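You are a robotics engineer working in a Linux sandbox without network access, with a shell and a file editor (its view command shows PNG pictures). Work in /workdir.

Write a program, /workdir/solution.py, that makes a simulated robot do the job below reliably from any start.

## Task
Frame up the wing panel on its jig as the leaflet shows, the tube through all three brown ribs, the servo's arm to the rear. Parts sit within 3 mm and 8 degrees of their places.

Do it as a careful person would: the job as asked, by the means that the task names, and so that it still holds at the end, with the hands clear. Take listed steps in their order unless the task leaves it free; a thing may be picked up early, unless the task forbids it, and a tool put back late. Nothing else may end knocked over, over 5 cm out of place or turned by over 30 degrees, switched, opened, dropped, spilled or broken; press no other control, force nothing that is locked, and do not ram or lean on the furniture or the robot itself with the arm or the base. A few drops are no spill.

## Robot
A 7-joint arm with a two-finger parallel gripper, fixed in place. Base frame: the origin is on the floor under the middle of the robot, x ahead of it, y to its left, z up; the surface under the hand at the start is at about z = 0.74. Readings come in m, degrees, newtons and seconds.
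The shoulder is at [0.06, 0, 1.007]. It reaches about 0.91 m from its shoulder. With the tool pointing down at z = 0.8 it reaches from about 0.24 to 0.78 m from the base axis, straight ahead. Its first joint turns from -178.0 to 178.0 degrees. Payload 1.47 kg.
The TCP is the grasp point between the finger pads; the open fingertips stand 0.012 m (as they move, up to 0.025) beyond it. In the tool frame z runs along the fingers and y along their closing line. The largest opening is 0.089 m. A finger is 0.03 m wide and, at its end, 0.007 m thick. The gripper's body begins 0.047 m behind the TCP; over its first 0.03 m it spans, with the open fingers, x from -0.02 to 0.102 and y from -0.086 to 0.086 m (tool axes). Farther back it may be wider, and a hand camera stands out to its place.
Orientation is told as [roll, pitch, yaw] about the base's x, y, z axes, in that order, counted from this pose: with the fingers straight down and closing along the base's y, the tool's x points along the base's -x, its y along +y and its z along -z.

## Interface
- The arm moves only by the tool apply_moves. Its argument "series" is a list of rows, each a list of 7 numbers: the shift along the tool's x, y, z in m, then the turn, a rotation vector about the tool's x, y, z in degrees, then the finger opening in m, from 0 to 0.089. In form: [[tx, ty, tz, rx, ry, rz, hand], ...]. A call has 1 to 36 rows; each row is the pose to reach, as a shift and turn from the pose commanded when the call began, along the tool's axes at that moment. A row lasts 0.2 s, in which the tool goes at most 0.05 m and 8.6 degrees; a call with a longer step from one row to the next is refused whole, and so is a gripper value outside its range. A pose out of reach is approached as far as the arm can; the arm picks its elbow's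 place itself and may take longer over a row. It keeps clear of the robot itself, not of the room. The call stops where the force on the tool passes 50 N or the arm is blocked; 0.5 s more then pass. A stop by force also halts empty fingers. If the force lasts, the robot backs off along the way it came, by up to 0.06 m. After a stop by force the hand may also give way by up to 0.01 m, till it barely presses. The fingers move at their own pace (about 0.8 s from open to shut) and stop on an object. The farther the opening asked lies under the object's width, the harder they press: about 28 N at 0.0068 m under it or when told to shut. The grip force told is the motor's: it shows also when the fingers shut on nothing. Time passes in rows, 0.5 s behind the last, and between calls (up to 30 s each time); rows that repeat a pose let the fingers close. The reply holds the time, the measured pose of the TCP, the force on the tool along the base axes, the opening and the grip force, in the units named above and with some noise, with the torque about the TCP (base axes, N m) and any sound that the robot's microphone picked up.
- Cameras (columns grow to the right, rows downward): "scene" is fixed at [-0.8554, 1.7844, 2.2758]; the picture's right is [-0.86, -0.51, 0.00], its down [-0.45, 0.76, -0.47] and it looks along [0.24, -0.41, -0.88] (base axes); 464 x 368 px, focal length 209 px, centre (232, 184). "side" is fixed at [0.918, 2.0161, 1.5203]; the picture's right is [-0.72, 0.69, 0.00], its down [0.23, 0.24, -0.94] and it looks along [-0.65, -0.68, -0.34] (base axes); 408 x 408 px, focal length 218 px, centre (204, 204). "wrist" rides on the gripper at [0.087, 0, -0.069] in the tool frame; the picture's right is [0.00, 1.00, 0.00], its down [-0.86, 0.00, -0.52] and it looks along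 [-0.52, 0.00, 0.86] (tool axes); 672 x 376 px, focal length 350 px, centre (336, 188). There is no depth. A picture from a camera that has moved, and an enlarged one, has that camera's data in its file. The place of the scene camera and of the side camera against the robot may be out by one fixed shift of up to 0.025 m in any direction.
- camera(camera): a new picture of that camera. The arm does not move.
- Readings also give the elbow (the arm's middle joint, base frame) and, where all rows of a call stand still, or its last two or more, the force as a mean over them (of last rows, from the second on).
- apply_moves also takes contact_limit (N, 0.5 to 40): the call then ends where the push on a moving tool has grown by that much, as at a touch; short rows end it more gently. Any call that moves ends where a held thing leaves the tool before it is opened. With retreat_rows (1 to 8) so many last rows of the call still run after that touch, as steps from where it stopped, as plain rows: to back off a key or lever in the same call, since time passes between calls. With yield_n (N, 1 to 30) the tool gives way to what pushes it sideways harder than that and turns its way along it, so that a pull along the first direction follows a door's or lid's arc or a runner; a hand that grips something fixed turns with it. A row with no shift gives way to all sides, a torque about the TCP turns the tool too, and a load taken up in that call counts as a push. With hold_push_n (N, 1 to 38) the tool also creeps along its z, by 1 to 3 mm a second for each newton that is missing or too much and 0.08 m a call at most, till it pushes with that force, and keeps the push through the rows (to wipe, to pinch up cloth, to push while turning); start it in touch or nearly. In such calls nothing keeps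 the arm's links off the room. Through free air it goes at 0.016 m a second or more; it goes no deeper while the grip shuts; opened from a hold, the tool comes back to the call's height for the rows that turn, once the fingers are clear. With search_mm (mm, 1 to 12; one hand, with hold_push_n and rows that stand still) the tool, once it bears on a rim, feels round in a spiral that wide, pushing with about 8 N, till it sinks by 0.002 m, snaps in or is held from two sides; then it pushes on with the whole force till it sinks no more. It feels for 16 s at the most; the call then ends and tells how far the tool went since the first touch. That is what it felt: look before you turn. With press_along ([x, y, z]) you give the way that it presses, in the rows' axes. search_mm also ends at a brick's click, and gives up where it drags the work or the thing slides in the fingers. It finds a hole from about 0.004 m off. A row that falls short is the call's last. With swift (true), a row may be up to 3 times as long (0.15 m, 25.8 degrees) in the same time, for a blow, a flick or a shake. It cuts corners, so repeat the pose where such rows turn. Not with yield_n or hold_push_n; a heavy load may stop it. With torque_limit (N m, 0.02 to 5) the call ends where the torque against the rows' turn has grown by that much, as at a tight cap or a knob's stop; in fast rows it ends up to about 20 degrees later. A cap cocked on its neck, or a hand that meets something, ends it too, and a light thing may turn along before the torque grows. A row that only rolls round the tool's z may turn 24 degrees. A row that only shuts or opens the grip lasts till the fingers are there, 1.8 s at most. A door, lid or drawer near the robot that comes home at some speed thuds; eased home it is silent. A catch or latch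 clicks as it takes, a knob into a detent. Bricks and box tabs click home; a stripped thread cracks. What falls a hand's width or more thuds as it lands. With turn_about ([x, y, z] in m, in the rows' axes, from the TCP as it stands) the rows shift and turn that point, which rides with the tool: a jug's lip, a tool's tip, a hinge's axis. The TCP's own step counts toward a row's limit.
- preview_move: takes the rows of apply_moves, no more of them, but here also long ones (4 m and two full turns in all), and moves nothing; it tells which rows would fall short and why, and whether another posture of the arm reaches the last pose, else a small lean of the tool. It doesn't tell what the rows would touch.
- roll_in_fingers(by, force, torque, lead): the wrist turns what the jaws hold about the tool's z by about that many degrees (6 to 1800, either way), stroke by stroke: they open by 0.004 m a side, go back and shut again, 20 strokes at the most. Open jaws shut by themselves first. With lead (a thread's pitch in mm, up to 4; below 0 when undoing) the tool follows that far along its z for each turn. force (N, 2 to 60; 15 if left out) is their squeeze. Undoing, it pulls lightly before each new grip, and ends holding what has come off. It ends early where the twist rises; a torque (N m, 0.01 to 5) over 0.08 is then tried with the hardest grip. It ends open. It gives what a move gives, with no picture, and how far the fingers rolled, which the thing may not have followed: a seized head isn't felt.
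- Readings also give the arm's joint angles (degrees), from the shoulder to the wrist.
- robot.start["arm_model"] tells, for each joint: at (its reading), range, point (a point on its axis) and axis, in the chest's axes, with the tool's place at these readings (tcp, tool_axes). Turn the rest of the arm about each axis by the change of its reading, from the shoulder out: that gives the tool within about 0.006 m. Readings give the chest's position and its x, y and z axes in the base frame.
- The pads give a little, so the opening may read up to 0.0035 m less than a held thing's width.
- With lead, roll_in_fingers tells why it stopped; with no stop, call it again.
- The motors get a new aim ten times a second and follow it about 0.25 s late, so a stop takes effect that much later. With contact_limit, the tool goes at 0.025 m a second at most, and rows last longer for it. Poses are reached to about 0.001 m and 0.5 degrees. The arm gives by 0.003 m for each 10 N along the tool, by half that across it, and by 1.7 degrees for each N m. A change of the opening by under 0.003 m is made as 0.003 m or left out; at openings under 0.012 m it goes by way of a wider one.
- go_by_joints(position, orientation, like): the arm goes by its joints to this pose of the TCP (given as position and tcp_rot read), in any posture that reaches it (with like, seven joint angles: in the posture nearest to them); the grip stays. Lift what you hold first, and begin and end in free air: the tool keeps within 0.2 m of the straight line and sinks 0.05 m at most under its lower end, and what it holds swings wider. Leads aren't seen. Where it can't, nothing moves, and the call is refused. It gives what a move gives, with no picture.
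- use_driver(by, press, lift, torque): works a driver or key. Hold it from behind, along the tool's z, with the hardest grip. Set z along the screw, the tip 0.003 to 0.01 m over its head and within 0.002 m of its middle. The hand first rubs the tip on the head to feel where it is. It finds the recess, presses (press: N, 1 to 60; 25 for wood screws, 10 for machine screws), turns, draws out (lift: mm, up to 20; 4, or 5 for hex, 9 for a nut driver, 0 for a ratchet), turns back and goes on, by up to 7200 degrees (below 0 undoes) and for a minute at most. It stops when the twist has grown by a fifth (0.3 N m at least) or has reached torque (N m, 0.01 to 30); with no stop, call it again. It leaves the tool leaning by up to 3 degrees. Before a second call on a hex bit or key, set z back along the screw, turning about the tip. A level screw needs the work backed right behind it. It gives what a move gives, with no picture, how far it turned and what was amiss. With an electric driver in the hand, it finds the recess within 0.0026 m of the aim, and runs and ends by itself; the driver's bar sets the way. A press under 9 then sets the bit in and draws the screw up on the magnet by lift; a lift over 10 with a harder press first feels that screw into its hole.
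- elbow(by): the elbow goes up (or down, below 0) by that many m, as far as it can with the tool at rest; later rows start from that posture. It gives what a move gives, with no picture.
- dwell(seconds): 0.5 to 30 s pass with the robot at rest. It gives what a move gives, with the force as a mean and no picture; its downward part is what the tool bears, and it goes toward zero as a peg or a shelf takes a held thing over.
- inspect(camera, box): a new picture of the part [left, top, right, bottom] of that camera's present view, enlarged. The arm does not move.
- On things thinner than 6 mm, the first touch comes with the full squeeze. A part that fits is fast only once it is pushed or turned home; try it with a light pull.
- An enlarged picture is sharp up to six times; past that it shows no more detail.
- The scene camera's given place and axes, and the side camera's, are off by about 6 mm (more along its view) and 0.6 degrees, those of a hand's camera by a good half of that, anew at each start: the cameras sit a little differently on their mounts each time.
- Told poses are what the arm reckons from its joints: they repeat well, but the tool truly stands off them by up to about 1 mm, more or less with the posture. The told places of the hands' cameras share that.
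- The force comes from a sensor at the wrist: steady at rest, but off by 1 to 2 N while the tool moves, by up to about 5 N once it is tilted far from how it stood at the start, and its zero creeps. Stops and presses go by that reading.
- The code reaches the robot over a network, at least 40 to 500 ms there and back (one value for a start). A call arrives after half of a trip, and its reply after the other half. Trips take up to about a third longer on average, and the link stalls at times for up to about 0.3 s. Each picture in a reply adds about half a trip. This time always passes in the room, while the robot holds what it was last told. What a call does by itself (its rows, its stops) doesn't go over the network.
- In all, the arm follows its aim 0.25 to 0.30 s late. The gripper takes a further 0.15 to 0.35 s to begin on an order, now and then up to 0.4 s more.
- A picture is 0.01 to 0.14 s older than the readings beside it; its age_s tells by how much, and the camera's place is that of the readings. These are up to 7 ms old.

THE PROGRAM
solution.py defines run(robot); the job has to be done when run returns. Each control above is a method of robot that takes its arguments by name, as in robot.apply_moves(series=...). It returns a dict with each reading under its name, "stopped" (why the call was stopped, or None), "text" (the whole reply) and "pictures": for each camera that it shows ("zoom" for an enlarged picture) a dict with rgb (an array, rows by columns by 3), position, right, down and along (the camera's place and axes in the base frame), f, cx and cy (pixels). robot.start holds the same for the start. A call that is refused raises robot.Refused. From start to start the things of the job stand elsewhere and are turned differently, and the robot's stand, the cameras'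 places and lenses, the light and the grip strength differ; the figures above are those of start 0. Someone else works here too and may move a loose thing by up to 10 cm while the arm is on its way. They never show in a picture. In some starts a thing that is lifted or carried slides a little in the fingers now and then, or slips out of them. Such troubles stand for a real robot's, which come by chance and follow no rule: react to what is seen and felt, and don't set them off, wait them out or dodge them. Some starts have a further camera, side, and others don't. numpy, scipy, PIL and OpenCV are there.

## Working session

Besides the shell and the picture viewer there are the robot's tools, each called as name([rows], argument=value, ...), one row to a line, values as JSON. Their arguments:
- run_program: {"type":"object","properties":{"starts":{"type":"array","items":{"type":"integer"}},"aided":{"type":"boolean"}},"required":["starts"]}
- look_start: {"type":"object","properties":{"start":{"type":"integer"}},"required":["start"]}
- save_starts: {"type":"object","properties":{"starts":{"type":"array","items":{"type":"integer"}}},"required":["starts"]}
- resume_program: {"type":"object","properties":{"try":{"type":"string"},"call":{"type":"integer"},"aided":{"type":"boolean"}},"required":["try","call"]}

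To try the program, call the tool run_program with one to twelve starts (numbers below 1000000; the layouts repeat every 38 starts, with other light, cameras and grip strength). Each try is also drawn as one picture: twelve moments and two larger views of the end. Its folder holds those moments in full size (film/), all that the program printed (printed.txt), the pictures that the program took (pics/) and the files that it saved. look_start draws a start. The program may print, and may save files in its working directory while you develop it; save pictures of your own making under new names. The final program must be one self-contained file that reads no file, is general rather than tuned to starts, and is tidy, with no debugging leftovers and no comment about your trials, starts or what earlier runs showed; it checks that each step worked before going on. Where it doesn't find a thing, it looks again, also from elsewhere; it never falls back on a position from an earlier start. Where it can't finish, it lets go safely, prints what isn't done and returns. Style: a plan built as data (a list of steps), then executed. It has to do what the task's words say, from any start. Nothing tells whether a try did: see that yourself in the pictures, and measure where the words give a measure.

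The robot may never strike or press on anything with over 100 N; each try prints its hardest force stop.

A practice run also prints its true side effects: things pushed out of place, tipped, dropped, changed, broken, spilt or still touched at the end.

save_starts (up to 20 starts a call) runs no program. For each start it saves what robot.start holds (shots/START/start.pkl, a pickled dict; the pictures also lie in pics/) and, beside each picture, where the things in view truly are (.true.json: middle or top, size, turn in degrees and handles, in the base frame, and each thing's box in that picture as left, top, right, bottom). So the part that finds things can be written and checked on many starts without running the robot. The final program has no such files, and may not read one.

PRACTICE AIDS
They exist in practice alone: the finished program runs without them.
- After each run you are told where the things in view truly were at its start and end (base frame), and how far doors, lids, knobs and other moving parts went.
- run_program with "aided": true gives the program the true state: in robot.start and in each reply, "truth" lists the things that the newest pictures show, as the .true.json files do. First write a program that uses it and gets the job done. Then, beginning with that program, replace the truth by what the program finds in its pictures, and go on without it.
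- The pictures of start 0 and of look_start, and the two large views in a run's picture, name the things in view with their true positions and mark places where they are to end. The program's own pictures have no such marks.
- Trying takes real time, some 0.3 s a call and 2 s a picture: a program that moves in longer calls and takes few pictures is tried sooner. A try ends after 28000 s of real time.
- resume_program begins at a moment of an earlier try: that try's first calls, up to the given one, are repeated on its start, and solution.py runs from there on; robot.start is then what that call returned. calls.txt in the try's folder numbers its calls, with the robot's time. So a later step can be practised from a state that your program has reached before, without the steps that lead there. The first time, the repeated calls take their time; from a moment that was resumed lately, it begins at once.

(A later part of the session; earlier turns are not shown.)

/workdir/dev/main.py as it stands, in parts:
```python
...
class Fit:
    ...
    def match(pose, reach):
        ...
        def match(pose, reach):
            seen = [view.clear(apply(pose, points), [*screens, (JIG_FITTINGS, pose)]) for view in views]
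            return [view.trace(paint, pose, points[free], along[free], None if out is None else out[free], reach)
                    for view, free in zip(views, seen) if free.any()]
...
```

View /tmp/a.png

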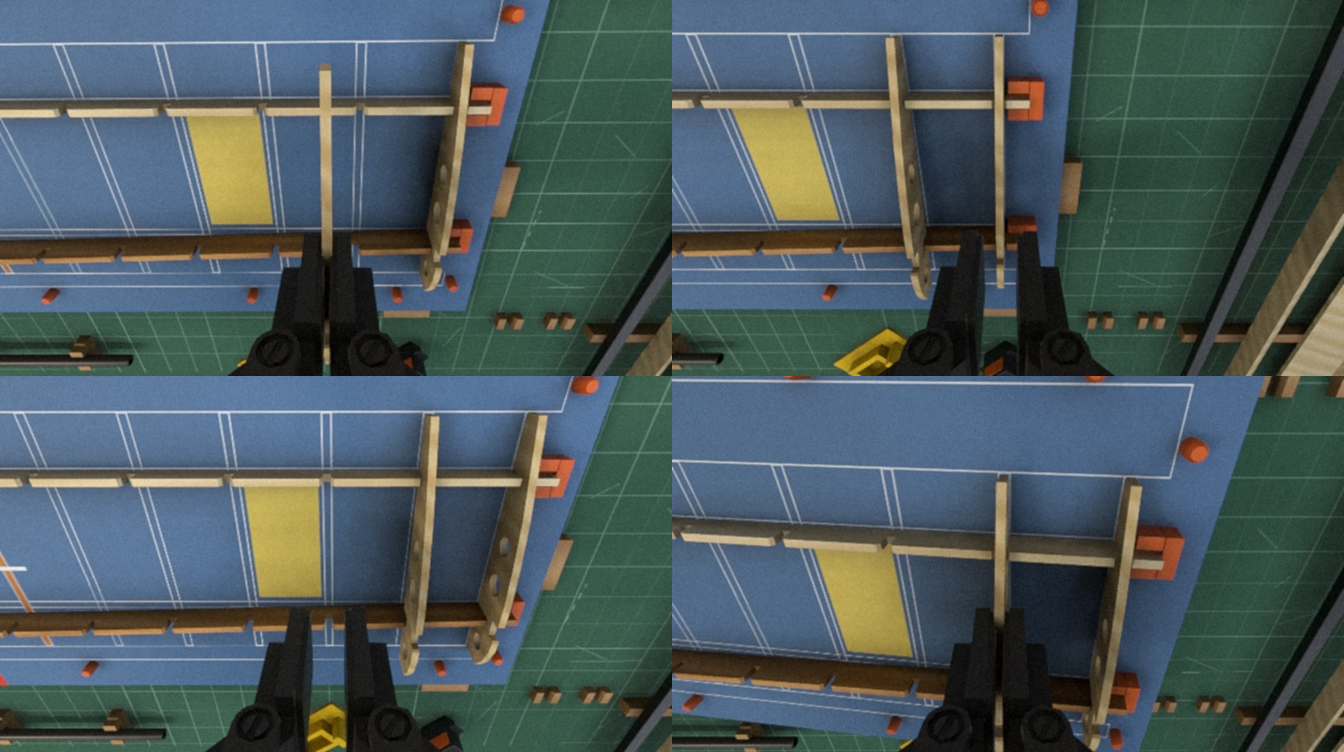

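```bash
cd /workdir; python3 - <<'E'
import re,glob
def nums(s): return [float(x) for x in re.findall(r'-?\d+\.?\d*',s)]
for f in sorted(glob.glob('/workdir/runs/026*/log.txt')):
    out='';cur=None;n=0
    for l in open(f):
        m=re.match(r'   AT (.*) t (\d+) err (\S+) (.*)',l)
        if m:
            if cur!=m[1]: cur=m[1];w=cur.split();out+=' | '+(w[3] if 'rib' in cur else ''.join(x[:2] for x in w))+':'
            else: out+=f' e{m[3]}'
        elif 'SINK' in l: out+=f' {nums(l)[0]:.1f}'
        elif not l.startswith((' ','DONE','JIG','BROWN')): out+=' !'
    print(f.split('/')[-2],out[:900])
E
```

```text
026_start105  | tasp: 5.7 0.7 e0.5 | losp: 0.8 e0.6 | -160: -0.3 e0.9 | -120: 0.9 e0.6 | -80: 0.8 e0.7 | -40: 1.2 e1.3 | 0: -1.1 e0.8 | 40: 0.3 e0.4 | 80: 0.8 e0.5 | 120: 0.7 e0.8 | 160: 0.7 e0.9 | tu: e1.3 | semo: -1.2 e2.0 | se: -0.2 e1.5 | tred: 9.6 1.9 e1.1 ! ! ! !
026_start108  | tasp: 4.4 0.3 e0.3 | losp: 4.7 0.4 e0.5 | -160: 0.3 e0.5 | -120: 0.4 e0.5 | -80: -0.9 e1.0 | -40: 0.6 e0.5 | 0: -0.0 e0.5 | 40: 0.3 e0.4 | 80: 1.0 e0.7 | 120: 0.0 e0.6 | 160: 0.9 e0.6 | tu: e1.5 | semo: 0.6 e2.9 0.3 e2.5 1.2 e2.1 | se: 1.1 e1.3 | tred: 5.4 1.5 e1.0 ! ! ! ! ! ! !
026_start111  | tasp: 5.0 -0.1 e0.5 | losp: ! e268.8 6.8 1.5 e0.5 | -160: 0.3 e0.9 | -120: 3.4 e0.7 | -80: -0.2 e0.7 | -40: 4.5 e1.2 | 0: 0.4 e0.6 | 40: -0.4 e0.7 | 80: 12.5 ! 10.7 e181.1 0.9 e0.7 | 120: 1.3 e0.8 | 160: 1.2 e0.9 | tu: e1.1 | semo: -0.4 e0.5 | se: -0.3 e0.3 | tred: 4.2 1.1 e0.9 | leed: -0.8 e0.7 | tosp: 0.1 e1.6 !
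026_start41  | tasp: ! e88.8 ! e108.8 ! e108.9 ! e108.6 ! e108.8 ! !
026_start55  | tasp: 7.5 2.4 e0.6 | losp: 0.5 e0.5 | -160: 0.1 e0.6 | -120: 0.8 e0.7 | -80: 5.7 e1.1 | -40: 0.6 e1.2 | 0: 0.1 e0.8 | 40: -0.1 e0.7 | 80: 1.7 e0.9 | 120: 0.8 e0.8 | 160: 1.2 e0.8 | tu: e1.9 | semo: -0.2 e1.1 | se: -0.6 e1.0 | tred: 1.2 e0.8 | leed: 0.7 e0.5 | tosp: 1.3 e1.7 !
026_start78  | tasp: 4.3 0.1 e0.6 | losp: 4.3 0.2 e0.7 | -160: 1.1 e0.6 | -120: 0.2 e0.5 | -80: 0.4 e0.5 | -40: -1.7 e0.6 | 0: -0.8 e0.6 | 40: -0.4 e0.9 | 80: 0.3 e0.5 | 120: 1.4 e0.7 | 160: 0.7 e0.8 | tu: e1.3 | semo: 0.4 e1.3 | se: -0.1 e0.8 | tred: 1.2 e1.5 | leed: 0.8 e0.4 | tosp: 0.3 e0.8 !
026_start8  | tasp: 9.3 7.9 6.6 5.0 3.8 2.4 e0.3 | losp: 4.9 0.7 e1.2 | -160: 4.5 3.1 e1.2 | -120: 5.6 3.7 2.4 e5.1 13.3 6.6 ! 9.6 e5.4 12.4 ! 8.5 e7.4 2.2 e0.9 | -80: 6.2 ! -3.6 e397.3 11.2 10.4 5.3 4.1 2.8 1.6 e4.2 3.2 e3.3 13.6 8.1 2.2 e7.0 8.8 4.0 e8.4 ! !
026_start9  | tasp: 9.3 4.0 -0.3 e0.6 | losp: 4.7 0.0 e0.6 | -160: 0.5 e0.6 | -120: 0.2 e0.5 | -80: 0.2 e0.5 | -40: -0.2 e0.6 | 0: -0.3 e0.4 | 40: 0.3 e0.5 | 80: 0.8 e0.6 | 120: 0.6 e0.7 | 160: 0.5 e0.7 | tu: e1.7 | semo: -1.3 e0.5 | se: -0.4 e181.4 3.0 e177.1 8.2 8.4 -0.3 e1.1 | tred: 9.0 1.2 e0.9 | leed: 14.9 0.2 e0.7 | tosp: 0.3 e1.3 !
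026_start92  | tasp: 4.4 0.3 e0.7 | losp: 4.7 0.9 e0.4 | -160: 0.5 e0.4 | -120: 0.6 e1.0 | -80: 0.2 e0.8 | -40: 0.7 e0.5 | 0: 0.9 e0.8 | 40: 0.2 e0.8 | 80: 1.1 e0.3 | 120: 0.3 e0.6 | 160: 0.7 e0.9 | tu: e1.3 | semo: -0.3 e1.4 | se: -0.5 e0.9 | tred: 1.6 e0.7 | leed: 0.3 e0.7 | tosp: 0.9 e1.0 !
026_start94  | tasp: 5.1 -0.0 e0.9 | losp: 6.0 1.0 e0.6 | -160: 0.0 e0.7 | -120: 0.5 e0.5 | -80: 0.6 e0.8 | -40: -0.1 e1.3 | 0: 0.8 e0.7 | 40: -0.0 e0.7 | 80: 0.8 e0.7 | 120: 0.8 e0.8 | 160: 1.2 e0.7 | tu: e0.7 | semo: 0.2 e0.3 | se: -0.2 e1.4 | tred: 5.2 0.8 e0.5 | leed: 4.3 -0.3 e0.4 | tosp: 0.8 e2.5 0.5 e0.9 !
026_start95  | tasp: 5.9 0.7 e0.8 | losp: 0.9 e0.5 | -160: 0.2 e1.1 | -120: 0.4 e1.5 | -80: 0.2 e0.4 | -40: -0.1 e0.8 | 0: 0.7 e1.1 | 40: 0.5 e0.8 | 80: 1.0 e0.4 | 120: 0.9 e0.6 | 160: 0.7 e0.6 | tu: e1.4 | semo: 0.1 e1.9 | se: 1.0 e1.1 | tred: ! e376.7 -0.1 e0.9 | leed: -0.2 e0.5 | tosp: 0.8 e1.1 !
026_start99  | tasp: 4.6 0.4 e0.5 | losp: 4.5 0.8 e0.5 | -160: 1.7 e0.6 | -120: 0.9 e0.7 | -80: 1.5 e0.3 | -40: 0.7 e0.7 | 0: ! e317.0 ! e316.7 ! e317.0 ! e316.9 ! e317.4 ! !
```

```bash
cd /workdir; for f in runs/*/log.txt; do grep -H -B1 -A14 "not between the fingers" $f | grep -v "fit\[" | grep "left the tool\|not between\| AT " | cut -c1-190 | head -4; done 2>/dev/null | sed 's|runs/||; s|/log.txt||' | cut -c1-175 | head -60; ls runs | wc -l; grep -l "not between\|left the tool" runs/*/printed.txt
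```

```text
020_start39:trailing edge: it is not between the fingers
020_start39-   AT trailing edge t 1367 err 2.3 [ 70.54   0.18   1.12  -2.59   0.04 -89.9 ] [-0.18 -1.06  1.12 -2.59  0.04  0.11]
020_start39-   AT trailing edge t 1395 err 1.6 [ 71.56  -0.28   0.96  -2.06   0.05 -89.97] [ 0.28 -0.04  0.96 -2.06  0.05  0.03]
020_start39-   AT leading edge t 1407 err 519.2 [ -19.7  -328.66   -0.97    0.36   -0.08    0.12] 
020_start41:tall spar: it is not between the fingers
020_start41-   AT tall spar t 102 err 428.5 [ -20.15 -226.05  -11.5     0.22   -0.13   -0.07] 
020_start55-    part   [ -20.33 -260.16   34.96] F [ 0.22 -0.09  0.41  0.02  0.08  0.01] w 0.0 stopped in row 3: the held thing left the tool; the commande
020_start55:low spar: it is not between the fingers
020_start55-   AT low spar t 179 err 514.2 [ -71.78 -260.38  -11.02    0.11   -0.     -0.14] 
020_start56:trailing edge: it is not between the fingers
020_start56-   AT trailing edge t 1009 err 7.4 [ 70.42   0.     3.5  -14.68   0.18 -90.  ] [ -0.    -1.18   3.5  -14.68   0.18   0.02]
020_start61-    part   [-109.52  374.83   40.24] F [-1.05 -0.43 -0.05  0.06 -0.19  0.02] w 0.0 stopped in row 4: the held thing left the tool; the commande
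020_start61:pale rib at 40 mm: it is not between the fingers
020_start61-   AT pale rib at 40 mm t 573 err 351.9 [-109.97  374.95  -10.86    0.04   -0.37   -0.33] 
024_start61-    part   [50.75 -0.57 36.61] F [-0.26  0.42  0.15 -0.07 -0.05 -0.01] w 0.0 stopped in row 26: the held thing left the tool; the command
024_start61:low spar: it is not between the fingers
024_start61-   AT low spar t 223 err 43.7 [ 47.97  41.02   6.65  -0.36   1.39 -87.33] 
026_start111-    part   [ -19.81 -260.54   34.77] F [-0.21  0.06 -0.19 -0.01 -0.01 -0.02] w 0.0 stopped in row 3: the held thing left the tool; the commande
026_start111:low spar: it is not between the fingers
026_start111-   AT low spar t 168 err 268.8 [ -33.25 -260.01  -11.48    0.21    0.08   -0.09] 
026_start41-    part   [-17.91 -85.47  36.22] F [-0.3  -0.5   0.2   0.05 -0.04  0.01] w 0.0 stopped in row 15: the held thing left the tool; the command
026_start41:tall spar: it is not between the fingers
026_start41-   AT tall spar t 133 err 88.8 [-20.84 -82.8    9.37  98.7   -2.31 -46.58] 
026_start95-    tips   [ -39.35 -375.85    7.31] F [-0.45 -0.22  3.91  0.01  0.01 -0.01] w 0.0 stopped in row 1: the held thing left the tool; the commande
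026_start95:trailing edge: it is not between the fingers
026_start95-   AT trailing edge t 857 err 376.7 [ -28.22 -363.34   -1.16   -0.04   -0.01    0.45] 
026_start99-    part   [ 40.22 285.07  40.28] F [ 0.16 -0.28  0.19  0.03  0.03 -0.01] w 0.0 stopped in row 8: the held thing left the tool; the commande
026_start99:pale rib at 0 mm: it is not between the fingers
026_start99-   AT pale rib at 0 mm t 515 err 317.0 [ 44.45 313.12 -11.55   0.06  -0.21  -0.17] 
69
runs/020_start39/printed.txt
runs/020_start41/printed.txt
runs/020_start55/printed.txt
runs/020_start56/printed.txt
runs/020_start61/printed.txt
runs/024_start61/printed.txt
runs/026_start111/printed.txt
runs/026_start41/printed.txt
runs/026_start95/printed.txt
runs/026_start99/printed.txt
```

```bash
cd /workdir; python3 - <<'E'
import re,glob,collections
def nums(s): return [float(x) for x in re.findall(r'-?\d+\.?\d*',s)]
R=collections.defaultdict(list)
for f in sorted(glob.glob('/workdir/runs/02[06]*/log.txt')):
    cur=None;seq=[]
    for l in open(f):
        m=re.match(r'   AT (.*) t (\d+) err (\S+) (.*)',l)
        if m: cur=m[1];seq=[];first=True
        elif l.startswith('    part'): seq.append(nums(l))
        elif 'SINK' in l and first:
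            first=False
            if nums(l)[0]<2.5 and '026' in f:
                hi=[s for s in seq if s[2]>nums(l)[0]+2]
                if hi: s=max(hi,key=lambda s:s[5]);R['rib' if 'rib' in cur else cur].append((round(s[5],1),round(s[2],1)))
for k,v in R.items(): print(k,len(v),sorted(v)[::-1][:22])
E
awk '/DONE servo t/{f=1} f' runs/026_start95/log.txt | cut -c1-150 | head -24; sed -n 9,40p runs/026_start78/log.txt | cut -c1-110
```

```text
low spar 3 [(1.7, 7.6), (1.5, 6.7), (1.5, 6.7)]
rib 83 [(10.6, 7.1), (4.8, 5.7), (4.4, 5.8), (3.1, 7.0), (2.8, 6.8), (2.8, 5.1), (2.7, 4.4), (2.5, 6.2), (2.5, 4.3), (2.3, 4.1), (2.0, 6.3), (1.9, 4.4), (1.6, 4.1), (1.4, 6.8), (1.4, 6.7), (1.3, 2.1), (1.2, 7.4), (1.2, 3.8), (0.9, 4.8), (0.9, 4.5), (0.9, 3.2), (0.8, 4.5)]
servo mount 11 [(0.8, 3.3), (0.4, 16.8), (0.2, 10.2), (0.1, 35.0), (0.1, 16.5), (0.1, 4.1), (0.1, 3.1), (0.1, 1.1), (0.0, 5.5), (0.0, 3.1), (-0.2, 4.1)]
servo 8 [(6.7, 2.7), (6.0, 2.4), (5.9, 2.8), (5.5, 3.7), (5.5, 3.6), (5.2, 2.5), (5.2, 2.3), (5.0, 2.1)]
leading edge 5 [(6.4, 15.0), (4.5, 13.6), (3.7, 13.9), (2.1, 11.1), (1.3, 4.6)]
top spar 8 [(7.2, 18.9), (6.7, 18.9), (6.6, 19.2), (6.5, 18.6), (5.9, 19.4), (5.7, 18.6), (5.5, 18.2), (5.3, 19.3)]
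trailing edge 4 [(5.9, 3.4), (4.9, 6.0), (3.9, 3.9), (1.1, 5.2)]
DONE servo t 808 real 1520
   fit[measure] n118 0.92 227 [-0.17 -0.04  1.03  0.   -0.31 -0.01] 
   AT trailing edge t 818 err 384.9 [ -20.62 -373.77   -0.7    -0.     -0.3    -0.09] 
   GRASP [-20.    0.   -1.2] yaw 0 (1, 37)
   fit[take] n119 1.00 112 [ 0.    0.01  0.01  0.    0.01 -0.  ] 
    tips c [ -40.31 -373.79    4.99] F [-0.03  0.06  0.3  -0.02  0.   -0.01] w 37.2 
    tips c [ -40.28 -373.89   -1.02] F [-0.03 -0.04  0.4  -0.01  0.    0.  ] w 37.2 
    tips   [ -39.35 -375.85    7.31] F [-0.45 -0.22  3.91  0.01  0.01 -0.01] w 0.0 stopped in row 1: the held thing left the tool; the commande
trailing edge: it is not between the fingers
   fit[measure] n123 0.07 17 [ 0.66  3.09 -0.46  0.    0.09 -0.08] 
   fit[search] 0.72 422 [ -60.82 -361.28   -7.17   35.29   -0.24    0.45]
   fit[search] 0.97 543 [ -34.35 -363.53   -0.87    4.53   -0.1     0.44]
   fit[search] 0.97 543 [ -40.19 -363.58   -0.88    4.49   -0.11    0.44]
   fit[search] 0.93 238 [ -61.93 -357.03  -10.93   60.68   -0.15    0.42]
   fit[search] 0.96 238 [ -48.22 -356.18  -11.27   64.38   -0.15    0.41]
   fit[search] 0.55 216 [  -6.52 -376.62   -5.55  -88.91   -0.2     0.49]
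   fit[search] 0.86 485 [ -37.77 -363.9    -0.67   -2.55   -0.29    0.47]
   fit[search] 0.98 547 [ -27.7  -363.92    0.3    -7.99   -0.18    0.45]
   fit[search] 0.73 412 [ -39.86 -364.41    4.78  -10.74   -0.09    0.46]
   fit[measure] n131 0.78 199 [-0.01 -0.52 -1.7   0.    0.15  0.07] 
   AT trailing edge t 857 err 376.7 [ -28.22 -363.34   -1.16   -0.04   -0.01    0.45] 
   fit[measure] n139 0.91 230 [ 1.19 -0.09  0.5   0.   -0.16 -0.03] 
   GRASP [-20.    0.   -1.2] yaw 0 (0, 37)
   fit[take] n140 1.00 115 [ 0.    0.09  0.01  0.    0.02 -0.02] 
   fit[sight] n18 1.00 166 [ 0.   -0.71  0.   -0.    0.    0.02] 
   jig[sight] 0.93 353 [ 0.17  0.1   0.04 -0.01 -0.    0.01]
    part c [-35.26   0.12  13.81] F [ 0.01 -0.03 -0.12  0.03  0.    0.  ] w 2.7 
    part c [-35.96  -0.68  11.81] F [ 0.05 -0.07  0.03  0.02  0.01  0.  ] w 2.7 
    part   [-35.16   0.12  10.11] F [-0.02 -0.01  0.02  0.   -0.01  0.  ] w 2.7 
    part   [-35.56   0.58   8.71] F [-0.62  0.3   1.07 -0.15 -0.02  0.  ] w 2.7 
    part   [-35.42   0.48   8.71] F [-2.09  0.78  3.95 -0.16  0.02  0.02] w 2.7 
    part   [-36.17   0.24   5.45] F [ 0.33 -0.08  1.33 -0.24 -0.03  0.03] w 2.7 
    part   [-35.92  -0.06   4.55] F [-0.41  0.16  2.74 -0.26  0.    0.01] w 2.7 
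    part   [-35.7   -0.02   4.41] F [-1.98  0.52  5.93 -0.2   0.04  0.  ] w 2.7 
    part   [-35.56  -0.02   4.41] F [-3.05  0.12  8.81 -0.16  0.07  0.02] w 2.7 
    part   [-37.24   0.23   4.48] F [ 1.27 -0.17  1.07 -0.16 -0.02 -0.08] w 3.2 
   SINK 4.3
    part   [-36.46  -0.17   4.38] F [-0.33  0.92  3.46 -0.08  0.   -0.04] w 3.2 
    part   [-36.66  -1.07   4.38] F [ 0.09  1.57  3.44 -0.16  0.   -0.06] w 2.7 
    part   [-36.52  -1.57   4.38] F [-0.41  2.23  4.96 -0.12  0.02 -0.05] w 2.7 
    part   [-36.41  -1.77   4.47] F [ 0.74  0.24  4.42 -0.09 -0.03 -0.06] w 2.7 
    part   [-36.51  -1.62   4.44] F [ 0.76 -1.1   4.33 -0.01 -0.04 -0.01] w 2.7 
    part   [-36.66  -1.32   4.44] F [ 1.33 -1.94  5.34 -0.04 -0.03  0.01] w 2.7 
    part   [-36.89  -0.22   4.34] F [ 0.37 -1.79  4.58 -0.1   0.   -0.04] w 2.7 
    part   [-36.84   0.28   4.34] F [-0.2  -2.35  6.12 -0.11 -0.01 -0.05] w 2.7 
    part   [-37.24   2.23   3.61] F [ 2.01 -2.43  3.11  0.05 -0.06 -0.04] w 2.7 
    part   [-36.89   2.17   2.21] F [ 1.43 -2.5   2.24  0.21 -0.05 -0.01] w 2.7 
    part   [-37.08   2.12   0.07] F [ 1.04 -1.63  3.42  0.23 -0.03 -0.04] w 2.7 
    part   [-37.08   2.17   0.01] F [-0.08 -1.37  5.39  0.21 -0.01 -0.03] w 2.7 
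    part   [-37.08   2.17   0.11] F [ 1.95 -1.85  2.11  0.16 -0.02 -0.03] w 2.7 
   SINK 0.1
   fit[measure] n22 0.95 347 [-0.02 -0.77  0.01  0.62  0.13 -0.02] 
   AT tall spar t 123 err 0.6 [-36.16  -0.5    0.17   0.64   0.17 -90.02] [ 0.5  -0.16  0.17  0.64  0.17 -0.02
DONE tall spar t 123 real 236
   fit[measure] n26 0.96 452 [ 0.21  0.23  1.25 -0.03 -0.53  0.  ] 
   AT low spar t 133 err 265.9 [ -19.6  -260.21  -11.09    0.05   -0.44    0.01] 
```

```bash
cd /workdir; python3 - <<'E'
import re,glob,collections
def nums(s): return [float(x) for x in re.findall(r'-?\d+\.?\d*',s)]
for name in ('tall spar','low spar','trailing edge','leading edge','top spar'):
  print(name)
  for f in sorted(glob.glob('/workdir/runs/02[46]*/log.txt')):
    cur=None;out='';touch=None
    for l in open(f):
        m=re.match(r'   AT (.*) t (\d+) err (\S+) (.*)',l)
        if m:
            cur=m[1]
            if cur==name: n=nums(m[4]);out+=f' AT({n[0]:.1f},{n[1]:.1f})'
        elif cur==name and l.startswith('    part'):
            n=nums(l);last=n
            if touch is None and n[5]>1.0 and len(n)>8: touch=n;out+=f' touch z{n[2]:.1f} ({n[0]:.1f},{n[1]:.1f}) Mx{n[6]:+.2f}'
        elif cur==name and 'SINK' in l and nums(l)[0]<2.5: out+=f' in({last[0]:.1f},{last[1]:.1f})'
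    if 'touch' in out: print('  ',f.split('/')[-2][4:],out[:150])
E
```

```text
tall spar
   start40  AT(-19.9,-226.1) AT(-19.9,-226.2) touch z8.5 (-36.2,0.1) Mx+0.05 in(-38.1,-1.6) AT(-36.2,0.4)
   start46  AT(-20.0,-226.0) AT(-19.8,-225.9) touch z8.2 (-36.3,0.1) Mx+0.24 in(-37.7,-1.1) AT(-36.1,0.3)
   start49  AT(-19.8,-225.9) AT(-19.8,-226.1) touch z7.8 (-35.3,0.5) Mx-0.32 in(-35.9,2.2) AT(-36.0,-0.5)
   start51  AT(-20.0,-225.9) AT(-19.9,-225.9) touch z10.2 (-35.5,-0.6) Mx-0.21 in(-36.0,2.9) AT(-36.1,-0.3)
   start56  AT(-19.9,-225.8) AT(-20.1,-226.1) touch z8.1 (-36.0,0.1) Mx+0.25 in(-37.1,-2.0) AT(-36.0,0.4)
   start61  AT(-19.9,-225.9) AT(-19.8,-225.8) touch z9.0 (-35.0,0.2) Mx+0.07 in(-36.0,-2.5) AT(-36.1,0.2)
   start105  AT(-19.7,-225.8) touch z8.2 (-35.3,0.4) Mx+0.23 in(-35.5,-2.1) AT(-36.2,0.5)
   start108  AT(-20.1,-226.1) touch z8.7 (-35.7,-0.1) Mx+0.04 in(-36.8,1.3) AT(-36.0,-0.3)
   start111  AT(-19.7,-226.0) touch z7.8 (-37.0,0.3) Mx+0.23 in(-36.7,-2.4) AT(-36.1,0.2)
   start55  AT(-20.1,-225.8) touch z7.0 (-35.9,0.3) Mx+0.10 in(-35.8,-1.1) AT(-36.1,0.5)
   start78  AT(-20.0,-225.9) touch z8.7 (-35.6,0.6) Mx-0.15 in(-37.1,2.2) AT(-36.2,-0.5)
   start8  AT(-20.3,-225.8) touch z9.1 (-36.1,0.6) Mx+0.04 in(-38.9,0.9) AT(-36.1,0.1)
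   start9  AT(-19.9,-226.1) touch z9.2 (-36.3,-0.1) Mx+0.05 in(-38.3,0.3) AT(-36.2,-0.4)
   start92  AT(-19.9,-225.9) touch z8.8 (-36.0,-0.6) Mx+0.02 in(-37.4,1.6) AT(-36.1,-0.3)
   start94  AT(-20.0,-226.0) touch z8.4 (-35.3,0.0) Mx+0.06 in(-36.5,-3.1) AT(-36.1,0.6)
   start95  AT(-20.3,-225.8) touch z8.7 (-36.0,0.3) Mx+0.25 in(-35.4,-1.3) AT(-36.1,0.4)
   start99  AT(-19.8,-225.7) touch z6.9 (-35.6,0.0) Mx-0.16 in(-35.3,2.5) AT(-36.1,-0.2)
low spar
   start40  AT(-20.2,-259.9) AT(-20.5,-259.6) touch z9.2 (34.1,-0.5) Mx+0.07 in(32.1,-1.1) AT(34.1,0.2)
   start46  AT(-19.9,-259.6) AT(-19.8,-259.7) touch z8.6 (34.3,-0.8) Mx+0.13 in(32.9,-0.2) AT(34.1,0.1)
   start49  AT(-19.9,-260.5) AT(-19.6,-260.6) touch z8.8 (34.5,0.6) Mx+0.05 in(33.8,2.6) AT(34.1,0.0)
   start51  AT(-19.6,-260.2) AT(-19.9,-260.2) touch z6.9 (33.7,-0.0) Mx-0.28 in(33.8,3.3) AT(34.1,-0.5)
   start56  AT(-20.0,-259.4) AT(-20.0,-259.4) touch z8.1 (33.5,-0.0) Mx+0.25 in(33.1,-2.1) AT(34.1,0.2)
   start61  AT(-20.0,-259.5) AT(-20.1,-259.9) AT(48.0,41.0) touch z7.9 (33.7,0.3) Mx-0.13 in(34.8,8.2) AT(34.2,-0.7)
   start105  AT(-20.1,-259.6) touch z6.7 (34.5,-0.6) Mx+0.21 in(34.4,-0.7) AT(34.0,-0.1)
   start108  AT(-19.9,-260.2) touch z8.4 (34.5,0.5) Mx-0.15 in(33.2,2.1) AT(34.1,-0.3)
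   start111  AT(-19.4,-259.9) AT(-33.2,-260.0) touch z6.2 (33.0,-0.4) Mx+0.04 in(33.4,-2.8) AT(34.1,0.3)
   start55  AT(-19.9,-259.7) touch z7.6 (34.1,-1.1) Mx-0.09 in(34.3,-1.1) AT(34.2,-0.3)
   start78  AT(-19.6,-260.2) touch z9.2 (34.0,0.0) Mx-0.18 in(32.9,2.4) AT(34.1,-0.0)
   start8  AT(-19.7,-260.1) touch z8.6 (31.7,0.1) Mx-0.13 in(30.9,2.1) AT(34.1,-0.3)
   start9  AT(-19.4,-260.8) touch z8.8 (33.8,-0.1) Mx+0.02 in(31.8,-0.2) AT(34.1,-0.0)
   start92  AT(-19.4,-260.1) touch z8.8 (33.3,-0.3) Mx-0.16 in(32.8,1.7) AT(34.1,-0.3)
   start94  AT(-20.0,-259.5) touch z8.7 (33.8,-0.8) Mx+0.06 in(33.6,-3.1) AT(34.2,-0.1)
   start95  AT(-19.9,-259.1) touch z6.7 (33.8,-0.6) Mx+0.14 in(34.2,-0.8) AT(34.1,-0.0)
   start99  AT(-19.6,-260.4) touch z8.6 (33.4,0.8) Mx+0.03 in(34.8,2.6) AT(34.1,0.1)
trailing edge
   start105  AT(-19.9,-373.3) touch z9.9 (71.4,-0.5) Mx+0.00 in(70.9,-0.0) AT(71.4,0.7)
   start108  AT(-20.9,-373.6) touch z7.9 (71.6,-0.8) Mx+0.03 in(71.1,1.5) AT(71.6,0.8)
   start111  AT(-20.7,-373.5) touch z8.2 (70.8,0.6) Mx-0.07 in(71.1,-1.4) AT(70.9,0.7)
   start55  AT(-21.2,-372.9) touch z9.9 (71.3,-0.3) Mx+0.01 in(70.8,-0.5) AT(70.7,-0.1)
   start78  AT(-20.3,-373.8) touch z7.2 (71.5,-0.2) Mx+0.05 in(69.3,0.5) AT(70.7,-0.9)
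   start9  AT(-20.0,-374.1) touch z9.1 (71.8,-0.8) Mx-0.18 in(69.3,-0.6) AT(71.1,-0.6)
   start92  AT(-20.1,-374.2) touch z5.2 (71.1,-0.0) Mx+0.06 in(70.4,0.1) AT(71.3,-0.2)
   start94  AT(-20.3,-373.8) touch z8.0 (71.2,-0.8) Mx+0.14 in(70.6,-3.1) AT(71.2,-0.2)
   start95  AT(-20.6,-373.8) AT(-28.2,-363.3) touch z7.7 (71.1,-0.6) Mx-0.04 in(71.9,0.1) AT(71.1,0.1)
leading edge
   start111  AT(-19.9,-329.1) touch z11.1 (-70.8,0.4) Mx+0.00 in(-71.0,-0.2) AT(-72.2,0.5)
   start55  AT(-20.8,-327.4) touch z4.6 (-71.7,-0.2) Mx+0.10 in(-71.7,-0.0) AT(-72.2,0.2)
   start78  AT(-19.8,-327.3) touch z15.2 (-71.4,0.2) Mx+0.02 in(-72.1,0.3) AT(-71.9,-0.4)
   start9  AT(-19.3,-328.7) touch z14.5 (-71.2,1.0) Mx+0.01 in(-72.5,-0.1) AT(-71.4,0.6)
   start92  AT(-20.1,-327.6) touch z13.9 (-71.5,-0.5) Mx+0.02 in(-71.5,0.2) AT(-71.7,-0.3)
   start94  AT(-20.0,-327.8) touch z7.0 (-72.1,-0.4) Mx+0.21 in(-72.3,-2.8) AT(-72.1,-0.1)
   start95  AT(-20.8,-327.1) touch z14.3 (-70.8,0.1) Mx+0.15 in(-71.7,-0.1) AT(-72.4,0.3)
top spar
   start111  AT(-19.7,-295.0) touch z19.6 (-35.1,0.3) Mx+0.23 in(-35.2,0.4) AT(-36.4,1.5)
   start55  AT(-20.2,-293.6) touch z19.4 (-36.0,0.5) Mx+0.03 in(-36.4,0.6) AT(-37.1,1.3)
   start78  AT(-19.6,-294.3) touch z18.6 (-35.5,-0.2) Mx+0.17 in(-36.0,0.5) AT(-35.8,-0.8)
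   start9  AT(-18.8,-294.7) touch z21.4 (-36.4,0.2) Mx-0.01 in(-36.4,0.4) AT(-35.4,1.1)
   start92  AT(-20.2,-293.6) touch z21.7 (-36.1,-1.0) Mx+0.00 in(-36.1,-0.6) AT(-36.1,-0.9)
   start94  AT(-19.9,-293.6) touch z19.3 (-35.7,0.1) Mx-0.07 in(-36.5,0.2) AT(-36.6,2.4) in(-36.4,0.2) AT(-36.8,0.3)
   start95  AT(-20.2,-293.7) touch z23.6 (-35.9,-0.5) Mx+0.14 in(-36.3,-0.2) AT(-37.1,0.1)
```

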